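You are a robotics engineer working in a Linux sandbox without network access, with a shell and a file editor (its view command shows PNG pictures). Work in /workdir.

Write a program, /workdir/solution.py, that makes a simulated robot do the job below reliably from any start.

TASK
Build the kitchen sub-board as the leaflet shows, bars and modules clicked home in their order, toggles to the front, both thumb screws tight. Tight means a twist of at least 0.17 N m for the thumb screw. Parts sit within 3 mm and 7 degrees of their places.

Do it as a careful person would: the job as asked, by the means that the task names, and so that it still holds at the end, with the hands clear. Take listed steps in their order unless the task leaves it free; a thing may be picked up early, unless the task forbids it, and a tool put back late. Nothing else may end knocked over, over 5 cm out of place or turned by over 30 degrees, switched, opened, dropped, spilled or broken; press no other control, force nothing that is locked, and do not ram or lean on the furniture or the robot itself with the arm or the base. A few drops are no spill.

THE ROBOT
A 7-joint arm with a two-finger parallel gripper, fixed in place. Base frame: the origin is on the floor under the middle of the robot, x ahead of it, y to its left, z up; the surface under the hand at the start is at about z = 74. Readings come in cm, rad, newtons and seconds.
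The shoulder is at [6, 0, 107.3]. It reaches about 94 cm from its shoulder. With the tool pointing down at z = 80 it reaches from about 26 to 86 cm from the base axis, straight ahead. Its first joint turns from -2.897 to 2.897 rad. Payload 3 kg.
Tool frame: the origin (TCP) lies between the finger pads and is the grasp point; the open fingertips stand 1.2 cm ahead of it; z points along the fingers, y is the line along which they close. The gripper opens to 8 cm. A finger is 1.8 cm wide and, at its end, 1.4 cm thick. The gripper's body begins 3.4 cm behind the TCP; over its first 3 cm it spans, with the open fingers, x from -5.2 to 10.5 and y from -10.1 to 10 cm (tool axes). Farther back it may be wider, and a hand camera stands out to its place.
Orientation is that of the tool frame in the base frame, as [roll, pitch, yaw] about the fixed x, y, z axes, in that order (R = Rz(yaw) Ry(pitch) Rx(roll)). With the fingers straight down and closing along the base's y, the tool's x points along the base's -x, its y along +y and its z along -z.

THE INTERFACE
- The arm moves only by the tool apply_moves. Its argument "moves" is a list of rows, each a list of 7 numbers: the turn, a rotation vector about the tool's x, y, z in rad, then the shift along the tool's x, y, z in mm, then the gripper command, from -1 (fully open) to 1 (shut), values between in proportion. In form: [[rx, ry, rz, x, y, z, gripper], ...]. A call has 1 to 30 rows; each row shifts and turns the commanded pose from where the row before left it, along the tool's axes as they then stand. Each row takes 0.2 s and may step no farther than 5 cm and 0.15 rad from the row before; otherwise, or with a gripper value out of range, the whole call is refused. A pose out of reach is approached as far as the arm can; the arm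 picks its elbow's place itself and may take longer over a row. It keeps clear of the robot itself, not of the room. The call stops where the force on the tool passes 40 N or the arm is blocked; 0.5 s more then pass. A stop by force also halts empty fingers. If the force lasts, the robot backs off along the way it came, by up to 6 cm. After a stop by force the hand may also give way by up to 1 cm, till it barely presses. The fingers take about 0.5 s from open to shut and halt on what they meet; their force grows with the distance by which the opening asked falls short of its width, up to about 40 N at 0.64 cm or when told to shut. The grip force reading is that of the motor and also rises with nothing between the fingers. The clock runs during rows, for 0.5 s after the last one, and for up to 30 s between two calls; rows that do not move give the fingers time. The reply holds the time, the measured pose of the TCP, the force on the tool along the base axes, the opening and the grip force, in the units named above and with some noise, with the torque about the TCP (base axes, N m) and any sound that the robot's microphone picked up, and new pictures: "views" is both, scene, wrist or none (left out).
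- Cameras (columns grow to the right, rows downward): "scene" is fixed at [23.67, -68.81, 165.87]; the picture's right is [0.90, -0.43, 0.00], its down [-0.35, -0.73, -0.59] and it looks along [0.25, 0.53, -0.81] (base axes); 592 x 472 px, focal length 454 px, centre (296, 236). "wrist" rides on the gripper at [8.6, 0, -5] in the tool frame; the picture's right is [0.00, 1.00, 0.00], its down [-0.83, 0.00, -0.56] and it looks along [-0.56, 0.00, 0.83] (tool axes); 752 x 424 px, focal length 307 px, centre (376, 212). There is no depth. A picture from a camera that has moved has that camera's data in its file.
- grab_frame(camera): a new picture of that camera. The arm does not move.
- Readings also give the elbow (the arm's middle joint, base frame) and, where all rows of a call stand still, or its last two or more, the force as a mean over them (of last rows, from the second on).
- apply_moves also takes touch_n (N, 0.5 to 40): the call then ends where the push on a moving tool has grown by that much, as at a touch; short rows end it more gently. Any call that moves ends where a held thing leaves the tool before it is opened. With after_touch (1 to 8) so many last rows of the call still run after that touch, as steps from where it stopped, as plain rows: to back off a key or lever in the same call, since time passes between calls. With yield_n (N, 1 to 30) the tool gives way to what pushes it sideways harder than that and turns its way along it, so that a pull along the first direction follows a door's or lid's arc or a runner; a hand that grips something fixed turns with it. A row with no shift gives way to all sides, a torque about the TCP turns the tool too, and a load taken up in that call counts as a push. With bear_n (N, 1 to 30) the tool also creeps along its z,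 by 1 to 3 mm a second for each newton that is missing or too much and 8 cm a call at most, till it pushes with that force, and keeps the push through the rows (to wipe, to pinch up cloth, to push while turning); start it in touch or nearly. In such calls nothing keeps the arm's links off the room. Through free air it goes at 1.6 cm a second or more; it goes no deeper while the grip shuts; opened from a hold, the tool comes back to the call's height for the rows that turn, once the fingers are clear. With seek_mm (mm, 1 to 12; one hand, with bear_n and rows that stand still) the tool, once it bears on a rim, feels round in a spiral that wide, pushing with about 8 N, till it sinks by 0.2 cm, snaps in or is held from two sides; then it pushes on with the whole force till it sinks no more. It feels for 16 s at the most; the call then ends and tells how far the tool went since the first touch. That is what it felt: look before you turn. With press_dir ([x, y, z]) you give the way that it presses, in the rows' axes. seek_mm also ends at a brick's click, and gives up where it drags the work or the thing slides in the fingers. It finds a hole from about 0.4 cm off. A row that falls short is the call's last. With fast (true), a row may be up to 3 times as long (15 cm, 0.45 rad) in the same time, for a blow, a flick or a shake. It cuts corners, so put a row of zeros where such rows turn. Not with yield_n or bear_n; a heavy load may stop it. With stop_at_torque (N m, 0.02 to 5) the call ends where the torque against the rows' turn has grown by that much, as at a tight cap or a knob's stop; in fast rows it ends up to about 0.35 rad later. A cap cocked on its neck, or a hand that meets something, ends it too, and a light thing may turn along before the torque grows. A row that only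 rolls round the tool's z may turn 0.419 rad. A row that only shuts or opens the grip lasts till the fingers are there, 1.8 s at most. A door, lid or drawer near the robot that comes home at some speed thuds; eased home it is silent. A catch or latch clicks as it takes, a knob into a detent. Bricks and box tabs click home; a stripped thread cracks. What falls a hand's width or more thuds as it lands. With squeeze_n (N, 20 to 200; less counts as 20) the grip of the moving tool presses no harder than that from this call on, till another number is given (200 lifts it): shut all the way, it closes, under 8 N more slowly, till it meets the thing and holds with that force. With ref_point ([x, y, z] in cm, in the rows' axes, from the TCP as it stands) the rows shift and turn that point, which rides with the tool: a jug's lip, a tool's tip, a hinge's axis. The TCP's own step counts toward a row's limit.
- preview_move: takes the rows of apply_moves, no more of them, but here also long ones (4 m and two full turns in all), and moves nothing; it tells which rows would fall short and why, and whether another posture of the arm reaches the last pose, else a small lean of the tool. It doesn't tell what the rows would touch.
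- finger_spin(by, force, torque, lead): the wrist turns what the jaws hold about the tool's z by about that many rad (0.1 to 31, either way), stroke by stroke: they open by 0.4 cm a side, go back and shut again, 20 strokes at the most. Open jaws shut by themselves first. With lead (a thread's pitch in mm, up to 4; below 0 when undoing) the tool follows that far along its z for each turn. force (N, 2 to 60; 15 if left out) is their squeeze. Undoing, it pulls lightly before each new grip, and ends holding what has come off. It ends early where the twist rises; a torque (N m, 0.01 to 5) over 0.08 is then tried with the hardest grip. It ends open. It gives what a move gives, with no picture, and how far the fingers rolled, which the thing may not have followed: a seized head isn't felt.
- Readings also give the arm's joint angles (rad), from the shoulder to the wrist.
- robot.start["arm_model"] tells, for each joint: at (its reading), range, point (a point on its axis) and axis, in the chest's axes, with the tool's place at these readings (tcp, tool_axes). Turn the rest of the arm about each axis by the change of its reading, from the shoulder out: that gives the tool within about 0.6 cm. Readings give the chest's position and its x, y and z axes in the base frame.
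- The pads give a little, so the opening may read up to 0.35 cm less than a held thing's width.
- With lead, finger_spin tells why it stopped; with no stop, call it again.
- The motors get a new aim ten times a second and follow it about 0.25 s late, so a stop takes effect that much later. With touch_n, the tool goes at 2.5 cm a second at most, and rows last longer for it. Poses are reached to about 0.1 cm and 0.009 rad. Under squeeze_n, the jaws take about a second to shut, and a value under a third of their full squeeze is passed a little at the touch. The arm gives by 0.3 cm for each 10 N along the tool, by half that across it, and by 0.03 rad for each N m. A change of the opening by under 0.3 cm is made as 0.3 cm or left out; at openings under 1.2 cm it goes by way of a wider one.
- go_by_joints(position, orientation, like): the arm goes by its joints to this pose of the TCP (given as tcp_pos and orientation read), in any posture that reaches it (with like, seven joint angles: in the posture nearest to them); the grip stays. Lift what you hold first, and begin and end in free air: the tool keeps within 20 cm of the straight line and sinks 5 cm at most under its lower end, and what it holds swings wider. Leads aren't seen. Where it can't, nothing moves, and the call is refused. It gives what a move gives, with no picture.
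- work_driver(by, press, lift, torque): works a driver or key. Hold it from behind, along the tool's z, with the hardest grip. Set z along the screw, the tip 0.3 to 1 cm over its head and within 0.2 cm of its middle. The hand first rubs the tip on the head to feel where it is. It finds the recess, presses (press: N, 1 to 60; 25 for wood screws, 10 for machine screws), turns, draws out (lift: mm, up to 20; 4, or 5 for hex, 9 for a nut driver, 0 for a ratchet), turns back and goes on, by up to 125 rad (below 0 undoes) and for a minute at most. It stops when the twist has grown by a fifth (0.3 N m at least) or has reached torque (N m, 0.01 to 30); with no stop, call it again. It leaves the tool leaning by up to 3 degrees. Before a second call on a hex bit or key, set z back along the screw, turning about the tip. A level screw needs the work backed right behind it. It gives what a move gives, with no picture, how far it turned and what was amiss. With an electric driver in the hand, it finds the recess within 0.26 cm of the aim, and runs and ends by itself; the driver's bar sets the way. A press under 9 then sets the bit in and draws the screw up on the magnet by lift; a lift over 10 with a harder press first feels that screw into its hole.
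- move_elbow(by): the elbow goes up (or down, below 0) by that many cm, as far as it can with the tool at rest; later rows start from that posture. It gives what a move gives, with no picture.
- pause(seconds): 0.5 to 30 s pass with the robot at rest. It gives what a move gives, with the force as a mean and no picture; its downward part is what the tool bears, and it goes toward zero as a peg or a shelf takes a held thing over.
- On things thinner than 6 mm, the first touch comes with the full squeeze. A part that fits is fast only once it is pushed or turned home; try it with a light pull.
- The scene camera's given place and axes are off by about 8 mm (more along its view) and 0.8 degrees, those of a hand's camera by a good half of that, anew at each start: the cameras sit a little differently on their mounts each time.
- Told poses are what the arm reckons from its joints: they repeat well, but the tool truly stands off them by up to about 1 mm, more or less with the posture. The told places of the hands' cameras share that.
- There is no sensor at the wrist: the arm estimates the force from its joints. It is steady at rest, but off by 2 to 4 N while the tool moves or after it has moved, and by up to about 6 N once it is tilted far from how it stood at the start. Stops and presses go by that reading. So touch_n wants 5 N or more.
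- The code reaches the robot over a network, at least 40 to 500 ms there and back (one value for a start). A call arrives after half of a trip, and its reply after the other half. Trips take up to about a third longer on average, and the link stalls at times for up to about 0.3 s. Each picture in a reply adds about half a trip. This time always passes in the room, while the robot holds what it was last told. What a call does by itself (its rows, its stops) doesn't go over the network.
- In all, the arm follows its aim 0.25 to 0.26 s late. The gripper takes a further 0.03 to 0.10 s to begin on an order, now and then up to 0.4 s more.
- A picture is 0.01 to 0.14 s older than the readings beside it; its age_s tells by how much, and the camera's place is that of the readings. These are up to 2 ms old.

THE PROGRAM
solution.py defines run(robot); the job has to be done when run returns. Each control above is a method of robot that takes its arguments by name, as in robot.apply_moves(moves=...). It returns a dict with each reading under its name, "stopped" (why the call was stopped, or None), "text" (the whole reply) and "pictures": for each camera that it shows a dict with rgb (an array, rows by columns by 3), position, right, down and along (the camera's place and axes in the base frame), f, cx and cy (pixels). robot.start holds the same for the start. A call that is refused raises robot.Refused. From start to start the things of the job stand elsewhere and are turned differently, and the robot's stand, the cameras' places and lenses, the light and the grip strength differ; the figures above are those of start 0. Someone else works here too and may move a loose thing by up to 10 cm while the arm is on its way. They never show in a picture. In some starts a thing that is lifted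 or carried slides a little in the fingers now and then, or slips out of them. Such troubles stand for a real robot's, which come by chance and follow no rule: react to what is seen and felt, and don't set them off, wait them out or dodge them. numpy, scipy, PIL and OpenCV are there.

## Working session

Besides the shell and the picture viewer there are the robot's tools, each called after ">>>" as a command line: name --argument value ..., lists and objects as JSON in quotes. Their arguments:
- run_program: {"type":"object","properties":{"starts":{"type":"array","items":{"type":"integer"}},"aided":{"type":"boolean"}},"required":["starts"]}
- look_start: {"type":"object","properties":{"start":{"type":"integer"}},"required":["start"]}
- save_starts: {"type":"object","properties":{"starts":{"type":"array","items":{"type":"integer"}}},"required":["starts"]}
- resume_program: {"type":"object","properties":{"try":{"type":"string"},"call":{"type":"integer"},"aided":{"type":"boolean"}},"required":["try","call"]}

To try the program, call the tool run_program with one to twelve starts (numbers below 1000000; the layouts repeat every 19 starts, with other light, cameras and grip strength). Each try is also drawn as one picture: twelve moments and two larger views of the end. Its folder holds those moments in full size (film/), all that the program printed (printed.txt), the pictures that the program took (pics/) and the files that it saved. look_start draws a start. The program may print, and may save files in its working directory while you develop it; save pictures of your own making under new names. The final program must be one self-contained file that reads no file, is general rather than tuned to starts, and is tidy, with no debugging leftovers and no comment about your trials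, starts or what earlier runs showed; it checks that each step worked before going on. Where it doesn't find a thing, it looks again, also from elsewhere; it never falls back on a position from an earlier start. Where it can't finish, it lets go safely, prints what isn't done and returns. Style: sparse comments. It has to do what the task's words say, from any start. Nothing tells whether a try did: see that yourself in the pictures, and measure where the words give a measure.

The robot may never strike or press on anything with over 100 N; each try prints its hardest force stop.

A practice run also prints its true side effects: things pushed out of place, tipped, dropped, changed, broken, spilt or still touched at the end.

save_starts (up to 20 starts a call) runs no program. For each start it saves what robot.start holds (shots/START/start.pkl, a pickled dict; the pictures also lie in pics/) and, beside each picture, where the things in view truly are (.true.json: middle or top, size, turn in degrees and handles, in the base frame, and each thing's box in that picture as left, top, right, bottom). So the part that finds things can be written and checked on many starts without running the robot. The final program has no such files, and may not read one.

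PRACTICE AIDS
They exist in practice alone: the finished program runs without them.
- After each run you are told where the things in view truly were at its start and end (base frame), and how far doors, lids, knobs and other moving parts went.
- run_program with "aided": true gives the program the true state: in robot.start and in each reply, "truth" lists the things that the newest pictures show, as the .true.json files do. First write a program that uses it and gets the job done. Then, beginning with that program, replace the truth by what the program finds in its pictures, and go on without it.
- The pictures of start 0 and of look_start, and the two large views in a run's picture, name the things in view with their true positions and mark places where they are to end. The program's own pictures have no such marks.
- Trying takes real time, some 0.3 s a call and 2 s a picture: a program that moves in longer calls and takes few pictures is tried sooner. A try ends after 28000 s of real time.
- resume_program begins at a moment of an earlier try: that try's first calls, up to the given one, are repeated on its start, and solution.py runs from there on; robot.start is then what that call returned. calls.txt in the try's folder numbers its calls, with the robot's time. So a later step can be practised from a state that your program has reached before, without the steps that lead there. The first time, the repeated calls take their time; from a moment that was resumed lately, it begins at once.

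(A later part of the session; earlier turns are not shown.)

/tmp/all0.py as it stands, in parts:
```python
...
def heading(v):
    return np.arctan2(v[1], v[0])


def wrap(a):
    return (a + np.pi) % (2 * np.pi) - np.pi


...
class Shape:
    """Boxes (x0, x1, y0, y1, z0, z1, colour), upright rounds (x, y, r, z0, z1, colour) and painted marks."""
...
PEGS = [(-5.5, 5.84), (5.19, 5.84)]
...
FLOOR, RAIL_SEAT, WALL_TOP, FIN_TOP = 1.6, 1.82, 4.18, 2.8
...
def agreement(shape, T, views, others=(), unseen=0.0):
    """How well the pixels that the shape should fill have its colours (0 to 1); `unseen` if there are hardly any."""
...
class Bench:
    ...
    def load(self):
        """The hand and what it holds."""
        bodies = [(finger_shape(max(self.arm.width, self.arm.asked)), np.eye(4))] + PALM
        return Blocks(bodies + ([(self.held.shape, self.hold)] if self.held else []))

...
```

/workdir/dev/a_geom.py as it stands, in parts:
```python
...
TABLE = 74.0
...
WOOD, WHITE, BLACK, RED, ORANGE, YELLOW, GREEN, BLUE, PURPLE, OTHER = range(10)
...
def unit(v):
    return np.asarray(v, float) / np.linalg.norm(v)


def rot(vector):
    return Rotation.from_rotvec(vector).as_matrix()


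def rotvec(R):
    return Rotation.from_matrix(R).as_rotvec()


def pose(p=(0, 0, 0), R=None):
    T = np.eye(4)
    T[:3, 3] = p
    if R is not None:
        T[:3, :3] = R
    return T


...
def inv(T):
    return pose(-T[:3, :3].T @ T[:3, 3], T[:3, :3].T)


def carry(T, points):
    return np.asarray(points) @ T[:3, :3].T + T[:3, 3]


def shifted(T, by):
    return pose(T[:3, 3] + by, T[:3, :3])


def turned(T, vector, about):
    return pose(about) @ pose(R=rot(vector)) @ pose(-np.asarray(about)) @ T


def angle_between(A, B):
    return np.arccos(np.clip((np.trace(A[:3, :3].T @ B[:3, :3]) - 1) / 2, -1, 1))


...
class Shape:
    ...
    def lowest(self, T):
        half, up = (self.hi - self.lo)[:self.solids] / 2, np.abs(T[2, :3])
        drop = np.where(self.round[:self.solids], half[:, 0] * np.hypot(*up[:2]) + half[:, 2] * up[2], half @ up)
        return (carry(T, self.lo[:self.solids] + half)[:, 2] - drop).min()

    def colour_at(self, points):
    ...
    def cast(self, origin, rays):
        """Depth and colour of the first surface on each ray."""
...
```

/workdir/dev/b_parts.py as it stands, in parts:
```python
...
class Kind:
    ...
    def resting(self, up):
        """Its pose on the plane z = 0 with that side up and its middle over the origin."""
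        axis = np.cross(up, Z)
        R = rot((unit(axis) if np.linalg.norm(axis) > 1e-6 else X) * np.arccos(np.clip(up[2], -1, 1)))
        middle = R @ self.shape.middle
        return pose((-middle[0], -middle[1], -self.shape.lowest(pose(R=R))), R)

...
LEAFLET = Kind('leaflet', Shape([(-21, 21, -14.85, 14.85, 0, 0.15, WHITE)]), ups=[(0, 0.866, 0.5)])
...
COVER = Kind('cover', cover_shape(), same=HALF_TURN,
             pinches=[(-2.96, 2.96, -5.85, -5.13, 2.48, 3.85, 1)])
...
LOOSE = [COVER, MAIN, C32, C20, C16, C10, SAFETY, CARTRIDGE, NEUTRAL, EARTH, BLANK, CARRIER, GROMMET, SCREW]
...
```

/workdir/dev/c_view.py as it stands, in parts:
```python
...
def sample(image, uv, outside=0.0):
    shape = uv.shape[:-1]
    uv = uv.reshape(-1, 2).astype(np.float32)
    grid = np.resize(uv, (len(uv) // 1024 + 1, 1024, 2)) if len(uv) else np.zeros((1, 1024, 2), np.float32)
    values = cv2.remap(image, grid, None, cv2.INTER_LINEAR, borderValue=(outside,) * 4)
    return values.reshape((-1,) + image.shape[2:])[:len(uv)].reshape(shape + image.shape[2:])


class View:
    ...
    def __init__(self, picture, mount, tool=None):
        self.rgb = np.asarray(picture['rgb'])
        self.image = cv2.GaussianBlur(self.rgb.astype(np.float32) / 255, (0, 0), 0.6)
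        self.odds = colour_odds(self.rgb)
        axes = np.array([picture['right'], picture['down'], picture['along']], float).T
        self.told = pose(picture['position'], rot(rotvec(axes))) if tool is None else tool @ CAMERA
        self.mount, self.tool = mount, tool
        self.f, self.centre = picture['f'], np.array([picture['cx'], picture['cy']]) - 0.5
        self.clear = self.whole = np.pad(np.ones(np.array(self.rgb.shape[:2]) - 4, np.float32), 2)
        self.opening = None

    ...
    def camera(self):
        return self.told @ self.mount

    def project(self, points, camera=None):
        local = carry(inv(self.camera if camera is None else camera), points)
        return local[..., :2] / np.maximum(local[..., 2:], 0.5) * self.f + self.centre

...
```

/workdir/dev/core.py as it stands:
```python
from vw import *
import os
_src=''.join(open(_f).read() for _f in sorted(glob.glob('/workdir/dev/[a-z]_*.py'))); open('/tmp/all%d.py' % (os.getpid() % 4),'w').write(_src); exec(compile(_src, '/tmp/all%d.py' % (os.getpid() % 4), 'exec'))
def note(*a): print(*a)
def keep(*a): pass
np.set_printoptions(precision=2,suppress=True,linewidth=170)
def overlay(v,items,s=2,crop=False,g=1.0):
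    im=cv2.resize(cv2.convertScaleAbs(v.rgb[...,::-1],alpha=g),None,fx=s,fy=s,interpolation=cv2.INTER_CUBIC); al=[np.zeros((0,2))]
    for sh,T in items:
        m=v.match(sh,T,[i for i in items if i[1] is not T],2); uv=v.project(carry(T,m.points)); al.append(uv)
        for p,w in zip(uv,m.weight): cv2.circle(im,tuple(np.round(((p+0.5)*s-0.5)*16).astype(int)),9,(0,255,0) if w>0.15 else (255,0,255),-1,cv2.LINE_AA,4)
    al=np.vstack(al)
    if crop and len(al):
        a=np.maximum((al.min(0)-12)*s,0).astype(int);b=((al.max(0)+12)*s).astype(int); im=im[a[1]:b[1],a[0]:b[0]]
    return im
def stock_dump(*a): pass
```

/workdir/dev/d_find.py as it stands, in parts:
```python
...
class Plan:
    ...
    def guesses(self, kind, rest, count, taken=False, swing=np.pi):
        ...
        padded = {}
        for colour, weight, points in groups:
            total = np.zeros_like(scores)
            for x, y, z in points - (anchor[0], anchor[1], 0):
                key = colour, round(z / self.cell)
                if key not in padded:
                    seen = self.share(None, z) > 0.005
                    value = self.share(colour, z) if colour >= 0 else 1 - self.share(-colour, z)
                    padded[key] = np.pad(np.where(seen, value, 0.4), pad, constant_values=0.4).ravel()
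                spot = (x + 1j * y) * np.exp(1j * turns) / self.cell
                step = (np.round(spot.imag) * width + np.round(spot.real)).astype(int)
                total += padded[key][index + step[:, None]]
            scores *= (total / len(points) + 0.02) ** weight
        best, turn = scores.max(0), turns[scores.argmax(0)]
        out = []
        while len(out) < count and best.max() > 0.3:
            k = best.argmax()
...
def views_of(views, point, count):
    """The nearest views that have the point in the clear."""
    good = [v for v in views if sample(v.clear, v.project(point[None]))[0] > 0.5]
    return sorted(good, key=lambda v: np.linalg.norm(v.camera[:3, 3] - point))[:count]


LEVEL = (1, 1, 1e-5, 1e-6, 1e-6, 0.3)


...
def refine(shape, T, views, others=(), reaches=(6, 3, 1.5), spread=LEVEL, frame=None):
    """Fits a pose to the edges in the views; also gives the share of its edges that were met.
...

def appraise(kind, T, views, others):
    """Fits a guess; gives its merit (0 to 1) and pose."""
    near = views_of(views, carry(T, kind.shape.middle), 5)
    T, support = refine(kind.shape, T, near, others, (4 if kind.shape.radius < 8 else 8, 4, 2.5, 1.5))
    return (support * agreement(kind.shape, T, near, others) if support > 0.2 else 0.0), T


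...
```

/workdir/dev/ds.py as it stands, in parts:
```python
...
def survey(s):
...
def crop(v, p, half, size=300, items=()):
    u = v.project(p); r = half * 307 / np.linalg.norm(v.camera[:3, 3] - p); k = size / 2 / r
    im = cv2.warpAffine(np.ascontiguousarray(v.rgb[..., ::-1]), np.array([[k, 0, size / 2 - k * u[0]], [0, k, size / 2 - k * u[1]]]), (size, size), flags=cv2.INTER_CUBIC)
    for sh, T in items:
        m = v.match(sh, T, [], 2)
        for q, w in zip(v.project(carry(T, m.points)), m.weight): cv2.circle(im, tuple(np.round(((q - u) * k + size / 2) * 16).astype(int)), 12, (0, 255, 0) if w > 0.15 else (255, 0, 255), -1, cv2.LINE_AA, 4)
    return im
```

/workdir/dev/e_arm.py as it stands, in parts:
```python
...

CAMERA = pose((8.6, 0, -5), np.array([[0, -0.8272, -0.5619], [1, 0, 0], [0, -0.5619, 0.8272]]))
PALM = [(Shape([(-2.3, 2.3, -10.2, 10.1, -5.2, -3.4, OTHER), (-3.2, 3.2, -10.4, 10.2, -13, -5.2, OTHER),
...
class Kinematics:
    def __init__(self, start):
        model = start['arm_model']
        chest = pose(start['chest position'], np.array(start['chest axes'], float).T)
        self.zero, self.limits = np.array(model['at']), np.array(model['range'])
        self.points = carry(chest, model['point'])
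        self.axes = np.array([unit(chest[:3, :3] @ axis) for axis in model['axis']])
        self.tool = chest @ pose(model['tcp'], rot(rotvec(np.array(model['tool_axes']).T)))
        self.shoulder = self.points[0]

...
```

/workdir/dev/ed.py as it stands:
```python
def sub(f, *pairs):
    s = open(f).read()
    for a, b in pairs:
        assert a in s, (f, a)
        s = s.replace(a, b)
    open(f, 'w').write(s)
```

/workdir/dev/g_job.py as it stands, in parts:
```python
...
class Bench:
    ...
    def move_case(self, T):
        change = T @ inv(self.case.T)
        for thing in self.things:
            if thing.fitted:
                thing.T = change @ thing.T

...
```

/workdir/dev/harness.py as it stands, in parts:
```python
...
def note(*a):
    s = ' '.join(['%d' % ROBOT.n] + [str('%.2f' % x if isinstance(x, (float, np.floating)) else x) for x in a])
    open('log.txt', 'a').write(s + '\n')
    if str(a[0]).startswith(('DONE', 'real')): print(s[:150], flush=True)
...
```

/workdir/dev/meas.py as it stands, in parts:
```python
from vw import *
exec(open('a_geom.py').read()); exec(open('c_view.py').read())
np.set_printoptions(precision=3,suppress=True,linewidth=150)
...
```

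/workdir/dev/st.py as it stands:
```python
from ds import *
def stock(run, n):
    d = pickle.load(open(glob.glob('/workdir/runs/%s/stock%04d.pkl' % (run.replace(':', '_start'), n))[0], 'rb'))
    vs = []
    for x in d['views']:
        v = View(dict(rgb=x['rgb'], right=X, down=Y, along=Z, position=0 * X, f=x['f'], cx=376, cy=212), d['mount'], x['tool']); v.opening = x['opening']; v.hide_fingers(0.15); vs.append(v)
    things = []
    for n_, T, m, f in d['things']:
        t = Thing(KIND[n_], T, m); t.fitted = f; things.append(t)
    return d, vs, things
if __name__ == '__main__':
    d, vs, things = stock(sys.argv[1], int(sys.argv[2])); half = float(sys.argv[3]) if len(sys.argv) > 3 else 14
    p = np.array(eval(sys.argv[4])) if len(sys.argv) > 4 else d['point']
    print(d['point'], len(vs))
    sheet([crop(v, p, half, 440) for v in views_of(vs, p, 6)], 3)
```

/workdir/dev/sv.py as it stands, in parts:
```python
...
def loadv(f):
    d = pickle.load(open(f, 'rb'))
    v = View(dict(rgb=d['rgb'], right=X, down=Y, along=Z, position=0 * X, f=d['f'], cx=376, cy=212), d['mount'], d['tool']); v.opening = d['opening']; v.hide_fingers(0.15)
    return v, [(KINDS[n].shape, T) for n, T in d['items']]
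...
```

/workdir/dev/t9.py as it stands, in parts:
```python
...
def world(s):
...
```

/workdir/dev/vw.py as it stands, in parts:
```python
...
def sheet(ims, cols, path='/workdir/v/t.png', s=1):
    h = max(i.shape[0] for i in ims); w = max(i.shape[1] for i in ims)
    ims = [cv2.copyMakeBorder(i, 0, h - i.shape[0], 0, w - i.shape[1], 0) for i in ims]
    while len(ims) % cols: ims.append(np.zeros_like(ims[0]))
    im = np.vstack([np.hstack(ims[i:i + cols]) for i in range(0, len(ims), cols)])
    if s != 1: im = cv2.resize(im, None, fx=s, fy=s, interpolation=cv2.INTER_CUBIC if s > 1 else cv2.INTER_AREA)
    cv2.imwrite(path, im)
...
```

```bash
cd /workdir/dev; export OMP_NUM_THREADS=1 OPENBLAS_NUM_THREADS=1; python - <<'E'
from ed import sub
sub('a_geom.py', ('''def carry(T, points):''', '''def squared(T):
    """The pose without the rounding errors that products heap up."""
    return pose(T[:3, 3], rot(rotvec(T[:3, :3])))


def upright(up):
    """The least turn that makes this direction point up."""
    axis = np.cross(up, Z)
    return rot((unit(axis) if np.linalg.norm(axis) > 1e-6 else X) * np.arccos(np.clip(up[2], -1, 1)))


def carry(T, points):'''))
sub('b_parts.py', ('''        axis = np.cross(up, Z)
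        R = rot((unit(axis) if np.linalg.norm(axis) > 1e-6 else X) * np.arccos(np.clip(up[2], -1, 1)))
''', '''        R = upright(up)
'''))
sub('c_view.py', ("pose(picture['position'], rot(rotvec(axes)))", "squared(pose(picture['position'], axes))"))
sub('e_arm.py', ("CAMERA = pose((8.6, 0, -5), np.array([[0, -0.8272, -0.5619], [1, 0, 0], [0, -0.5619, 0.8272]]))", "CAMERA = squared(pose((8.6, 0, -5), np.array([[0, -0.8272, -0.5619], [1, 0, 0], [0, -0.5619, 0.8272]])))"),
 ("chest @ pose(model['tcp'], rot(rotvec(np.array(model['tool_axes']).T)))", "squared(chest @ pose(model['tcp'], np.array(model['tool_axes']).T))"))
sub('g_job.py', ("thing.T = change @ thing.T", "thing.T = squared(change @ thing.T)"))
sub('d_find.py', ('''def appraise(kind, T, views, others):
    """Fits a guess; gives its merit (0 to 1) and pose."""
    near = views_of(views, carry(T, kind.shape.middle), 5)
    T, support = refine(kind.shape, T, near, others, (4 if kind.shape.radius < 8 else 8, 4, 2.5, 1.5))
''', '''def appraise(kind, T, views, others, spread=LEVEL):
    """Fits a guess; gives its merit (0 to 1) and pose."""
    near = views_of(views, carry(T, kind.shape.middle), 5 if spread is LEVEL else 6)
    reach = (4 if spread is LEVEL else 7) * (1 if kind.shape.radius < 8 else 2)
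    T, support = refine(kind.shape, T, near, others, (reach, max(4, 0.6 * reach), 2.5, 1.5), spread)
'''), ("LEVEL = (1, 1, 1e-5, 1e-6, 1e-6, 0.3)\n", "LEVEL, FREE = (1, 1, 1e-5, 1e-6, 1e-6, 0.3), (1, 1, 1, 0.3, 0.3, 0.3)\n"))
E
cat > d_free.py <<'E'


# ---------------------------------------------------------------- finding what has fallen anyhow

def sphere(count):
    k = np.arange(count) + 0.5
    z = 1 - 2 * k / count
    return np.c_[np.sqrt(1 - z * z) * np.cos(2.39996 * k), np.sqrt(1 - z * z) * np.sin(2.39996 * k), z]


BEARINGS = sphere(80)[:40]


def novelty(view, scene):
    """For each pixel: the depth and colour that the known things give it, and of the edges that they do not explain
    the nearest one's distance, its strength and the normal of its plane through the camera."""
    rows, columns = view.clear.shape
    pixels = np.mgrid[:rows:2, :columns:2][::-1].reshape(2, -1).T + 0.5
    depth, colour, owner = (k.reshape(rows // 2, -1).repeat(2, 0).repeat(2, 1) for k in view.cast(scene, pixels))
    depth = ndimage.maximum_filter(np.minimum(depth, 300), 3).astype(np.float32)
    known = view.clear < 1
    for k, (shape, T) in enumerate(scene):
        points = carry(T, shape.edges(carry(inv(T), view.camera[:3, 3]))[0])
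        uv = view.project(points)
        u, v = np.round(uv[sample(depth, uv, -1) > np.abs(carry(inv(view.camera), points)[:, 2]) - 0.2]).astype(int).T
        known[np.clip(v, 0, rows - 1), np.clip(u, 0, columns - 1)] = True
        known |= (owner == k) & (shape is LEAFLET.shape)
    light = cv2.blur(view.image.mean(2), (9, 9)) + 0.1
    slopes = np.array([cv2.Sobel(view.image, -1, *d) for d in ((1, 0), (0, 1))]) / 4.6 / light[..., None]
    slope = np.take_along_axis(slopes, (slopes ** 2).sum(0).argmax(2)[None, ..., None], 3)[..., 0]
    edges = cv2.Canny(*(1000 * slope).astype(np.int16), 35, 55, L2gradient=True) > 0
    edges &= ~ndimage.binary_dilation(known, np.ones((5, 5)))
    distance, (v, u) = ndimage.distance_transform_edt(~edges, return_indices=True)
    gu, gv = slope[:, v, u]
    normal = np.dstack([gu, gv, -(gu * (u - view.centre[0]) + gv * (v - view.centre[1])) / view.f])
    normal /= np.linalg.norm(normal, axis=2, keepdims=True) + 1e-9
    return depth, colour, distance, np.minimum(np.hypot(gu, gv) / 0.1, 1), normal @ view.camera[:3, :3].T


class Volume:
    """The evidence for a shape at the points of a grid. There is a channel for edges along each bearing,
    one for each of the shape's colours and a last one for any of them."""

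    def __init__(self, shape, views, scene, point, half):
        self.shape, self.cell = shape, float(np.clip(shape.radius / 16, 0.25, 0.7))
        self.colours = [c for c in np.unique(shape.colour) if c < OTHER]
        self.margin = int(shape.radius / self.cell) + 2
        self.corner = np.array([point[0] - half, point[1] - half, TABLE])
        size = (int(2 * half / self.cell),) * 2 + (int(13 / self.cell),)
        points = (self.corner + self.cell * np.indices(size).reshape(3, -1).T).astype(np.float32)
        seen, shares = np.zeros(len(points), np.float32), np.zeros((len(self.colours), len(points)), np.float32)
        strengths, normals = [], []
        for view in views:
            depth, colour, distance, strength, normal = novelty(view, scene)
            uv, ahead = view.project(points), carry(inv(view.camera), points)[:, 2]
            ids = np.flatnonzero((sample(view.clear, uv) > 0.99) & (ahead > 4) & (sample(depth, uv) > ahead - 0.2))
            u, v = np.round(uv[ids]).astype(int).T
            seen[ids] += 1
            for share, c in zip(shares, self.colours):
                share[ids] += (view.odds[c] * ((c == WHITE) | ~ndimage.binary_dilation(colour == c, iterations=2)))[v, u]
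            strengths.append(np.zeros(len(points), np.float16)), normals.append(np.zeros((len(points), 3), np.float16))
            strengths[-1][ids] = strength[v, u] * (distance[v, u] < 0.5 + 0.55 * self.cell * view.f / ahead[ids])
            normals[-1][ids] = normal[v, u]
        seen = np.maximum(seen, 3)
        ids = np.flatnonzero((np.array(strengths) > 0).sum(0) > 1)
        edges = sum(s[ids] * np.exp(-(BEARINGS @ n[ids].T / 0.25) ** 2) for s, n in zip(strengths, normals))
        channels = np.zeros((len(BEARINGS) + len(shares) + 1, len(points)), np.uint8)
        channels[:len(BEARINGS), ids] = 255 * np.clip((edges - 1) / (0.7 * seen[ids] - 1), 0, 1)
        channels[len(BEARINGS):-1] = 255 * np.minimum(shares / seen / 0.7, 1)
        channels[-1] = 255 * np.minimum(shares.sum(0) / seen, 1) ** 3
        channels = channels.reshape((-1,) + size)
        self.places = self.likely_places(channels)
        slack = 3 if shape.radius < 2.5 else 4
        channels[:-1] = ndimage.maximum_filter(channels[:-1], (1, slack, slack, slack))
        self.channels = np.pad(channels, [(0, 0)] + [(self.margin, self.margin)] * 3)

    def likely_places(self, channels):
        """The grid points around which there is most to explain."""
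        clues = [channels[:len(BEARINGS)].max(0)]
        clues += [channels[len(BEARINGS) + k] for k, c in enumerate(self.colours) if c != WHITE]
        mass = 0
        for clue in clues:
            blurred = ndimage.gaussian_filter((clue[::2, ::2, ::2] / 255) ** 2, 0.28 * self.shape.radius / self.cell, mode='constant')
            mass = mass + blurred / (blurred.max() + 1e-9)
        mass = mass ** 1.3 / (ndimage.maximum_filter(mass, self.margin) + 1e-9)
        return 2 * np.array(np.unravel_index(np.argsort(-mass, axis=None)[:6000], mass.shape)).T

    def probes(self, up):
        """Points of the shape that show from above when that side is up: on edges, with directions, then in colours."""
        shape, pick = self.shape, np.random.default_rng(0)
        sides = np.array([(0.5, 0, 0.87), (-0.5, 0, 0.87), (0, 0.5, 0.87), (0, -0.5, 0.87)]) @ upright(up)
        points, along = shape.edges(shape.middle + 99 * up)
        shows = sum(shape.cast(eye, points - eye)[0] > 0.999 for eye in shape.middle + 60 * sides)
        edges = np.resize(pick.permutation(np.flatnonzero(shows >= min(2, shows.max()))), 44)
        inner = pick.uniform(shape.low, shape.high, (1500, 3))
        eye = shape.middle + 99 * up
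        depth, colour = shape.cast(eye, inner - eye)
        spots, channels = [points[edges]], []
        for k, c in enumerate(self.colours):
            if c != WHITE and (colour == c).sum() > 5:
                ids = np.resize(np.flatnonzero(colour == c), 6)
                spots.append(eye + depth[ids, None] * (inner[ids] - eye)), channels.extend([len(BEARINGS) + k] * 6)
        spots.append(np.resize(inner[shape.colour_at(inner) >= 0], (28 - len(channels), 3)))
        return np.vstack(spots) - shape.middle, along[edges], channels + [len(self.channels) - 1] * (28 - len(channels))

    def guesses(self, kind, count):
        shape, strides = self.shape, np.array(self.channels.strides)
        step = float(np.clip(1.25 / shape.radius, 0.1, 0.35))
        ups = np.vstack([sphere(int(4 * np.pi / step ** 2)), np.eye(3), -np.eye(3)])
        values, found = self.channels.ravel(), []
        for up in ups[ups[:, 2] > (0.8 if kind is COVER else -2)]:
            points, along, channels = self.probes(up)
            places = self.places[self.places[:, 2] * self.cell > (shape.middle @ up - shape.lowest(pose(R=upright(up)))) - 0.6]
            index = (places + self.margin) @ strides[1:]
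            for turn in np.arange(0, 2 * np.pi, step) if len(places) else ():
                R = rot(Z * turn) @ upright(up)
                offsets = np.round(points @ R.T / self.cell).astype(int) @ strides[1:]
                offsets += strides[0] * np.r_[np.abs(along @ R.T @ BEARINGS.T).argmax(1), channels]
                some = np.argsort(values[offsets[::4, None] + index].sum(0, np.uint16), kind='stable')[-300:]
                scores = values[offsets[:, None] + index[some]].mean(0)
                middle = self.corner + self.cell * places[some[scores.argmax()]]
                found.append((scores.max(), pose(middle - R @ shape.middle, R)))
        chosen = []
        for score, T in sorted(found, key=lambda f: -f[0])[:1500]:
            if len(chosen) < count and not any(near(kind, T, other, 0.25 * shape.radius, 1.6 * step) for other in chosen):
                chosen.append(T)
        return chosen


def near(kind, T, other, distance, angle):
    return (np.linalg.norm(carry(T - other, kind.shape.middle)) < distance
            and min(angle_between(T @ S, other) for S in kind.same) < angle)


def search_anyhow(kind, views, others, point, half=20, starts=()):
    """The best pose for a thing that may lie on or lean against others, with its merit."""
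    def fit(T):
        merit, T = appraise(kind, T, views, others, FREE)
        return merit * (sunk(kind.shape, T, others) < 0.1), T

    guesses = Volume(kind.shape, views, others, point, half).guesses(kind, 40)
    fits = sorted(map(fit, guesses + list(starts)), key=lambda f: -f[0])
    for _, T in fits[:3]:
        middle = carry(T, kind.shape.middle)
        fits += [fit(T)] + [fit(shifted(T, axis * by)) for axis in T[:3, :3].T for by in (-0.7, 0.7)]
        fits += [fit(turned(T, axis * np.pi, middle)) for axis in T[:3, :3].T]
    fits.sort(key=lambda f: -f[0])
    note('anyhow', kind.name, np.array([f[0] for f in fits[:1] + [f for f in fits if not near(kind, f[1], fits[0][1], 0.3, 0.15)][:3]]), [k for k, T in enumerate(guesses) if near(kind, T, fits[0][1], 1.2, 0.4)])  # dev
    return max(fits, key=lambda f: f[0], default=(0.0, None))


def sunk(shape, T, others):
    """The share of a shape that would be inside the table or other things."""
    points = np.random.default_rng(0).uniform(shape.low, shape.high, (600, 3))
    points = carry(T, points[shape.colour_at(points) >= 0])
    inside = points[:, 2] < TABLE - 0.15
    for other, S in others:
        if np.linalg.norm(carry(S, other.middle) - points[0]) < other.radius + 2 * shape.radius:
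            inside |= other.colour_at(carry(inv(S), points)) > WOOD
    return inside.mean()
E
cat > t12.py <<'E'
from st import *
import time
ims = []
for a in sys.argv[1:]:
    run, n, name = a.split('/')[:3]; d, vs, things = stock(run, int(n)); kind = next(k for k in LOOSE if k.name.startswith(name)); p = d['point']
    mine = sorted((t for t in things if t.kind is kind), key=lambda t: np.linalg.norm(t.middle - p))
    if a.count('/') > 2: mine = [mine[int(a.split('/')[3])]]
    gone = mine[0] if len(mine) == kind.count or a.count('/') > 2 else None
    if gone: things.remove(gone)
    t = time.time(); m, T = search_anyhow(kind, vs, [t.body for t in things], p)
    print(a, '%.2f' % m, carry(T, kind.shape.middle), T[2, :3], gone and (gone.middle, gone.T[2, :3]), '%.0fs' % (time.time() - t), flush=True)
    ims += [crop(v, carry(T, kind.shape.middle), kind.shape.radius + 1.5, 230, [(kind.shape, T)]) for v in views_of(vs, carry(T, kind.shape.middle), 3)]
sheet(ims, 6)
E
python t12.py 023:3/169/neutral 023:3/169/grommet/1; python - <<'E'
from st import *
for run, n in (('023:12', 538), ('023:12', 768), ('023:12', 330), ('023:15', 572), ('023:15', 765), ('023:1', 327), ('023:12', 202)):
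    d, vs, things = stock(run, n); print(run, n, [(t.kind.name[:6], 'F' if t.fitted else '', int(np.linalg.norm((t.middle - d['point'])[:2]))) for t in things if np.abs(t.middle - d['point'])[:2].max() < 17])
E
```

```text
anyhow neutral bar [0.32 0.17 0.1  0.1 ] [0, 22]
023:3/169/neutral 0.32 [46.79 35.52 76.74] [-0.    0.01  1.  ] None 16s
anyhow grommet [0.39 0.36 0.36 0.23] [35]
023:3/169/grommet/1 0.39 [50.67 36.18 77.18] [-0.99  0.1   0.06] (array([50.93, 36.16, 76.86]), array([-0., -0.,  1.])) 13s
023:12 538 [('case', 'F', 17), ('main s', 'F', 15), ('20 A b', '', 0), ('safety', 'F', 15), ('surge ', '', 16), ('neutra', 'F', 21), ('gromme', 'F', 14), ('thumb ', '', 16), ('thumb ', '', 17), ('gromme', 'F', 7), ('surge ', 'F', 16)]
023:12 768 [('16 A b', '', 0), ('blank ', '', 20), ('thumb ', '', 13), ('screw ', '', 15)]
023:12 330 [('earth ', '', 0), ('gromme', 'F', 22)]
023:15 572 [('blank ', '', 17), ('thumb ', '', 19)]
023:15 765 [('screw ', '', 9)]
023:1 327 [('16 A b', '', 22), ('surge ', '', 0), ('thumb ', '', 11), ('thumb ', '', 17), ('screw ', '', 14)]
023:12 202 [('gromme', '', 0)]
```

View /workdir/v/t.png

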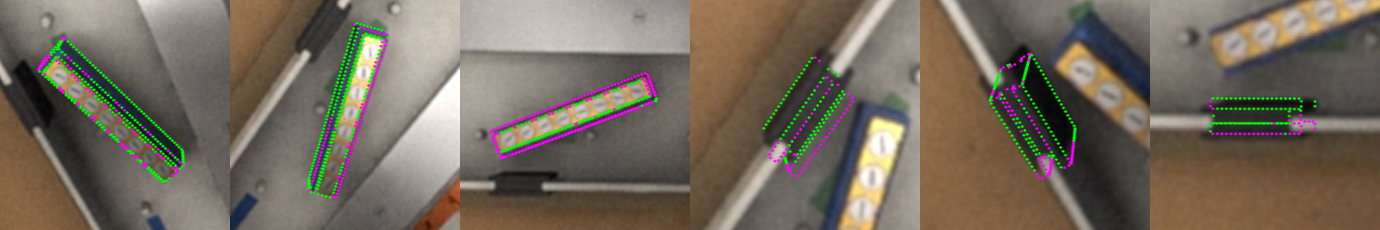

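```bash
cd /workdir/dev; export OMP_NUM_THREADS=1 OPENBLAS_NUM_THREADS=1; for f in 022_start0 023_start1 023_start12 023_start15 023_start3; do echo $f; awk '/==/{k=$3 substr($4,1,3)} /  press/{ if (k ~ /grom|cart/) printf "%s %s; ", k, substr($0, index($0,"["), 20)} /  tip/{printf "tip %s %s; ", k, substr($0, index($0,"["), 20)} / touch/{ if (k ~ /cover/) printf "%s %s; ", k, substr($0, index($0,"["), 20)}  /grommet (aside|rough)/{printf "ASIDE; "}' ../runs/$f/printed.txt; echo; done; (python t12.py 023:12/538/main 023:12/538/surge\ carr 023:1/327/surge\ carr 023:12/538/thumb/1 023:12/202/grommet 023:12/768/blank)
```

```text
022_start0
grommetfin [-0.18  0.51  0.11] ; grommetfin [-0.4   0.48 -0.36] ; grommetfin [0.17 0.64 0.19] F [; grommetfin [0.51 0.27 0.02] F [; tip neutralbar [-0.21  0.08 -0.35] ; tip earthbar [ 0.36 -0.85 -0.92] ; tip surgecar [ 0.21 -0.12 -0.39] ; tip surgecar [ 0.21 -0.12 -0.29] ; coverfin [-0.25  0.4   0.47] ; 
023_start1
grommetfin [-0.57  0.41 -0.4 ] ; grommetfin [-0.59 -0.21  0.14] ; grommetfin [ 0.32  0.6  -0.  ] ; grommetfin [-0.45  0.49 -0.27] ; tip neutralbar [-0.01 -0.61 -0.44] ; tip earthbar [ 0.71  0.37 -0.87] ; 
023_start12
grommetfin [-0.62 -0.15 -0.09] ; grommetfin [-0.37 -0.3  -0.42] ; grommetfin [-1.32 -0.46 -1.5 ] ; grommetfin [ 1.35  1.17 -1.34] ; tip neutralbar [-0.51 -3.77 -8.03] ; tip neutralbar [-0.51 -5.89 -7.83] ; tip earthbar [-0.78  0.05 -0.83] ; 
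023_start15
grommetfin [0.12 0.15 0.91] F [; grommetfin [-0.34  0.75  0.13] ; grommetfin [ 0.32  0.73 -0.4 ] ; grommetfin [0.02 0.34 0.69] F [; tip neutralbar [-0.44  0.31 -0.6 ] ; tip earthbar [-0.34  0.37 -0.62] ; coverfin [-0.31  0.14  0.61] ; 
023_start3
grommetfin [0.09 0.53 0.11] F [; grommetfin [-0.06  0.03 -0.53] ; grommetfin [-0.11  0.61 12.86] ; grommetfin [-0.07  0.29 -0.9 ] ; 
anyhow main switch [0.49 0.3  0.29 0.29] [2]
023:12/538/main 0.49 [42.19 54.8  79.63] [-0.  0.  1.] (array([42.18, 54.82, 79.6 ]), array([-0.,  0.,  1.])) 14s
anyhow surge carrier [0.62 0.55 0.55 0.55] [8]
023:12/538/surge carr 0.62 [46.61 50.29 78.18] [0.01 0.   1.  ] (array([46.63, 50.36, 78.11]), array([-0.,  0.,  1.])) 11s
anyhow surge carrier [0.81 0.78 0.77 0.77] [1]
023:1/327/surge carr 0.81 [-3.4  64.34 74.89] [1.   0.   0.01] (array([-3.36, 64.32, 74.87]), array([ 1.,  0., -0.])) 10s
anyhow thumb screw [0.58 0.58 0.58 0.58] [0, 2]
023:12/538/thumb/1 0.58 [25.62 58.87 74.94] [0.8  0.25 0.54] (array([25.55, 58.84, 74.98]), array([0.84, 0.  , 0.54])) 11s
anyhow grommet [0.57 0.49 0.49 0.49] [1, 3, 8]
023:12/202/grommet 0.57 [69.33 13.04 75.24] [0.02 0.01 1.  ] (array([70.54, 13.58, 75.23]), array([0., 0., 1.])) 8s
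anyhow blank module [0.69 0.65 0.62 0.62] [0]
023:12/768/blank 0.69 [25.67 80.82 77.35] [0. 0. 1.] (array([25.72, 80.8 , 77.43]), array([-0.,  0.,  1.])) 10s/tmp/all3.py:147: RuntimeWarning: divide by zero encountered in scalar divide
  aside = np.arccos(min(1, r / np.linalg.norm(eye[:2] - centre)))
```

View /workdir/v/t.png

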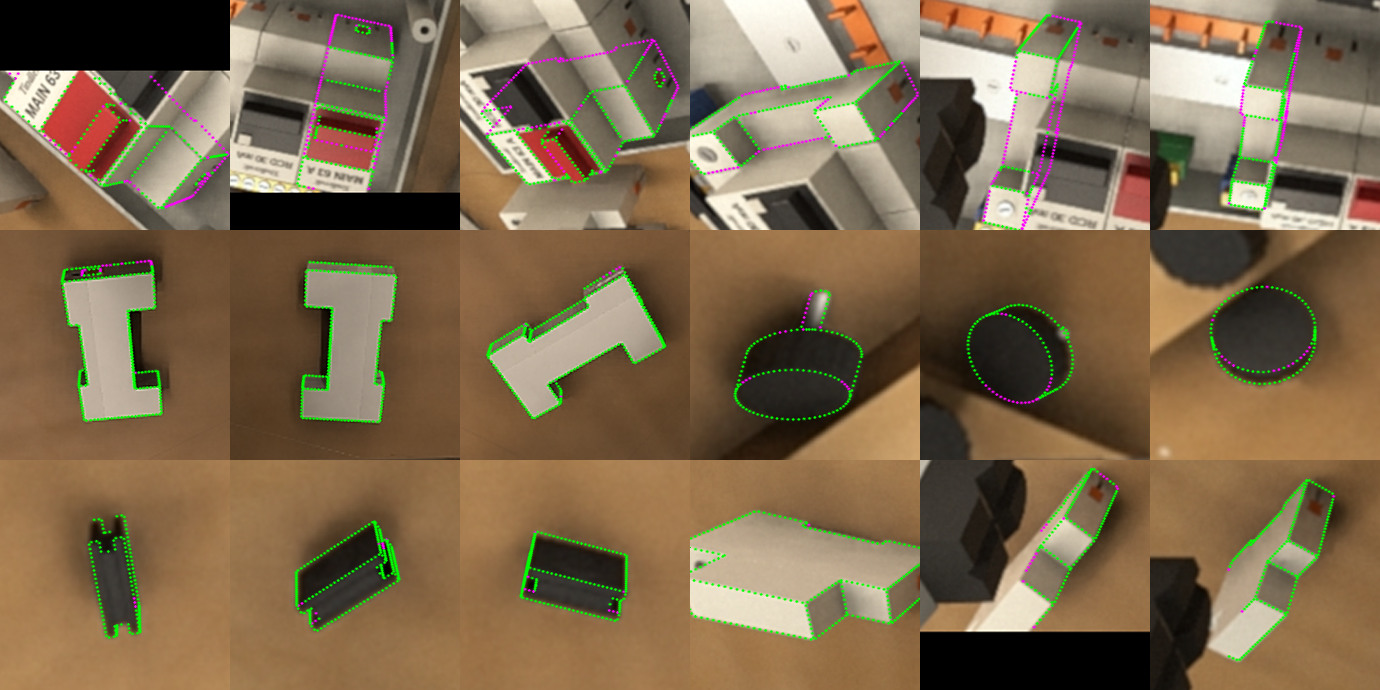

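```bash
cd /workdir/dev; export OMP_NUM_THREADS=1 OPENBLAS_NUM_THREADS=1; cat > t13.py <<'E'
from sv import *
from ds import crop
import collections
res = collections.defaultdict(list); ims = []
for f in sorted(glob.glob('/workdir/runs/02[23]*/v*_grasp.pkl') + glob.glob('/workdir/runs/02[23]*/v*_after.pkl')):
    n = pickle.load(open(f, 'rb'))['items'][0][0]
    if 'bar' not in n: continue
    v, items = loadv(f); sh, T = items[0]
    T, s = refine(sh, T, [v], items[1:], (3, 2, 1.5), (0.2, 0.2, 0.1, 1e-6, 1e-6, 0.1)); a = agreement(sh, T, [v], items[1:])
    print(f[14:], n, '%.2f %.2f' % (s, a), end=' | ')
    ims.append(crop(v, carry(T, sh.middle), 5.0, 460, [(sh, T)]))
sheet([ims[k] for k in (0, 1, 3, 4, 9, 12)], 3)
E
python t13.py
```

```text
022_start0/v0153_grasp.pkl neutral bar 0.84 0.80 | 022_start0/v0175_grasp.pkl neutral bar 0.78 0.86 | 022_start0/v0195_grasp.pkl neutral bar 0.65 0.57 | 022_start0/v0218_after.pkl neutral bar 0.64 0.53 | 022_start0/v0224_grasp.pkl earth bar 0.79 0.85 | 022_start0/v0244_grasp.pkl earth bar 0.77 0.92 | 022_start0/v0266_grasp.pkl earth bar 0.52 0.60 | 022_start0/v0290_after.pkl earth bar 0.64 0.59 | 023_start1/v0156_grasp.pkl neutral bar 0.63 0.52 | 023_start1/v0179_after.pkl neutral bar 0.65 0.50 | 023_start1/v0186_grasp.pkl earth bar 0.66 0.60 | 023_start1/v0209_after.pkl earth bar 0.74 0.56 | 023_start12/v0231_grasp.pkl neutral bar 0.79 0.89 | 023_start12/v0254_grasp.pkl neutral bar 0.68 0.96 | 023_start12/v0273_grasp.pkl neutral bar 0.58 0.65 | 023_start12/v0296_after.pkl neutral bar 0.36 0.62 | 023_start12/v0304_grasp.pkl earth bar 0.58 0.73 | 023_start12/v0336_grasp.pkl earth bar 0.61 0.72 | 023_start12/v0363_after.pkl earth bar 0.67 0.62 | 023_start15/v0178_grasp.pkl neutral bar 0.63 0.66 | 023_start15/v0201_after.pkl neutral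 bar 0.69 0.50 | 023_start15/v0207_grasp.pkl earth bar 0.59 0.73 | 023_start15/v0231_after.pkl earth bar 0.78 0.60 | 023_start3/v0150_grasp.pkl neutral bar 0.53 0.52 | 
```

View /workdir/v/t.png

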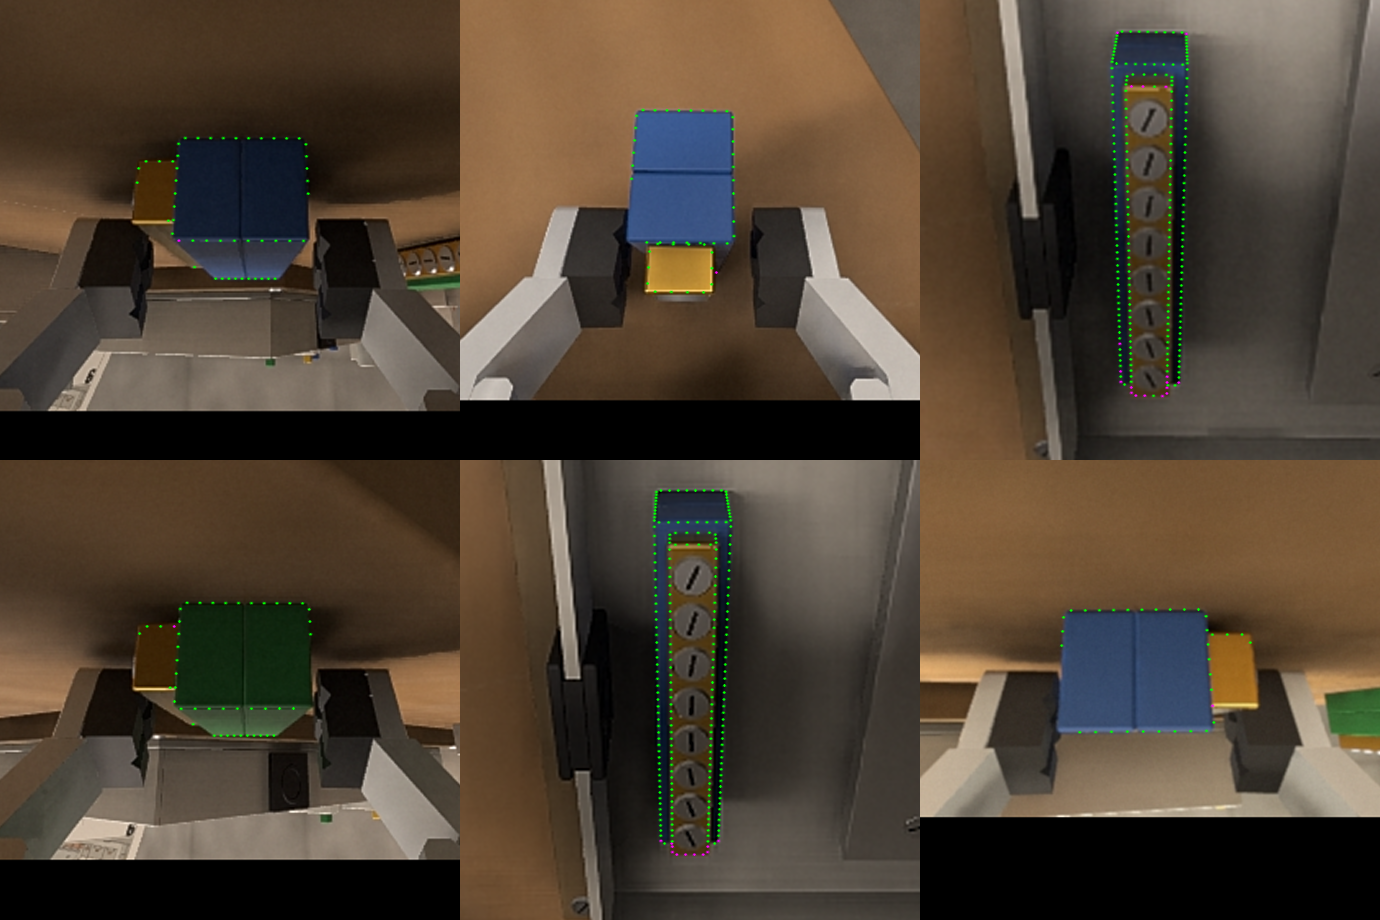

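```bash
cd /workdir/dev; export OMP_NUM_THREADS=1 OPENBLAS_NUM_THREADS=1; sed -n 306,312p ../runs/023_start12/calls.txt | cut -c1-420; grep "^29[0-9]\|^30[0-9]\|^31[0-9]" ../runs/023_start12/printed.txt | grep "elbow \[" | cut -c1-200 | tail -3; python t9.py 12; python - <<'E'
from t9 import *
for s in range(19):
    P, case = world(s); c = next(t for t in P.things if t.kind is COVER); h = carry(c.T, [(0, 5.5, 3), (0, -5.5, 3)]); r = np.linalg.norm(h[:, :2] - P.model.shoulder[:2], axis=1)
    print(s, r.min().round(0), np.degrees(wrap(2 * (heading(c.T[:, 0]) - heading(c.middle - P.model.shoulder))) / 2).round(0), end=' | ')
E
```

```text
306 732.7 s apply_moves
307 733.9 s apply_moves
308 740.6 s apply_moves
309 744.2 s apply_moves
310 745.1 s apply_moves
311 750.1 s apply_moves
312 751.2 s apply_moves
298   elbow [ 0.05  0.35  0.44  2.32 -0.28  0.53 -1.77] [ 0.05  0.35  0.43  2.31 -0.29  0.53 -1.77] [23.5, 4.3, 134.51] [23.58, 4.38, 134.5] 1.00 [ 0.21 -0.12  1.39]
299   elbow [ 0.05  0.35  0.43  2.31 -0.29  0.53 -1.77] [ 0.05  0.35  0.43  2.31 -0.29  0.53 -1.77] [23.58, 4.38, 134.5] [23.58, 4.38, 134.5] 1.00 [ 0.21 -0.12  1.39]
12 nebar: y>x 2.4 30/60, x>z 1.4 60/30 | suier: x>x 2.5 15/15, x>z 1.8 45/45 | sudge: x>z 4.5 30/60 | 32ker: z>z 1.7 30/30 | 16ker: z>z 1.7 15/15 | 16ker: z>z 1.7 30/30 | blule: z>z 1.7 15/15 | cover: z>z 2.1R 17/17 | threw: x~>x~ 2.4R 17/17, x~>F 2.4 43/15 24s
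0 62.0 -59.0 | 1 69.0 36.0 | 2 79.0 25.0 | 3 71.0 -54.0 | 4 71.0 -56.0 | 5 66.0 -52.0 | 6 68.0 -78.0 | 7 63.0 -51.0 | 8 67.0 74.0 | 9 77.0 -58.0 | 10 60.0 -70.0 | 11 80.0 -0.0 | 12 82.0 -85.0 | 13 70.0 14.0 | 14 64.0 -65.0 | 15 68.0 -65.0 | 16 80.0 24.0 | 17 67.0 -61.0 | 18 63.0 -56.0 | 
```

```bash
cd /workdir/dev; export OMP_NUM_THREADS=1 OPENBLAS_NUM_THREADS=1; python - <<'E'
from ds import *
d = survey(0); C = d['case']
S = Shape(rounds=[(x + dx, y, 0.25, FLOOR, FLOOR + 0.75, WHITE) for x, y in PEGS for dx in (-2.8, 2.8)])
sheet([crop(v, carry(C, (x, y, 2)), 4, 450, [(S, C)]) for x, y in PEGS for v in [d['views'][k] for k in (-5, -4, -1)]], 3)
E
```

```text
(no output)
```

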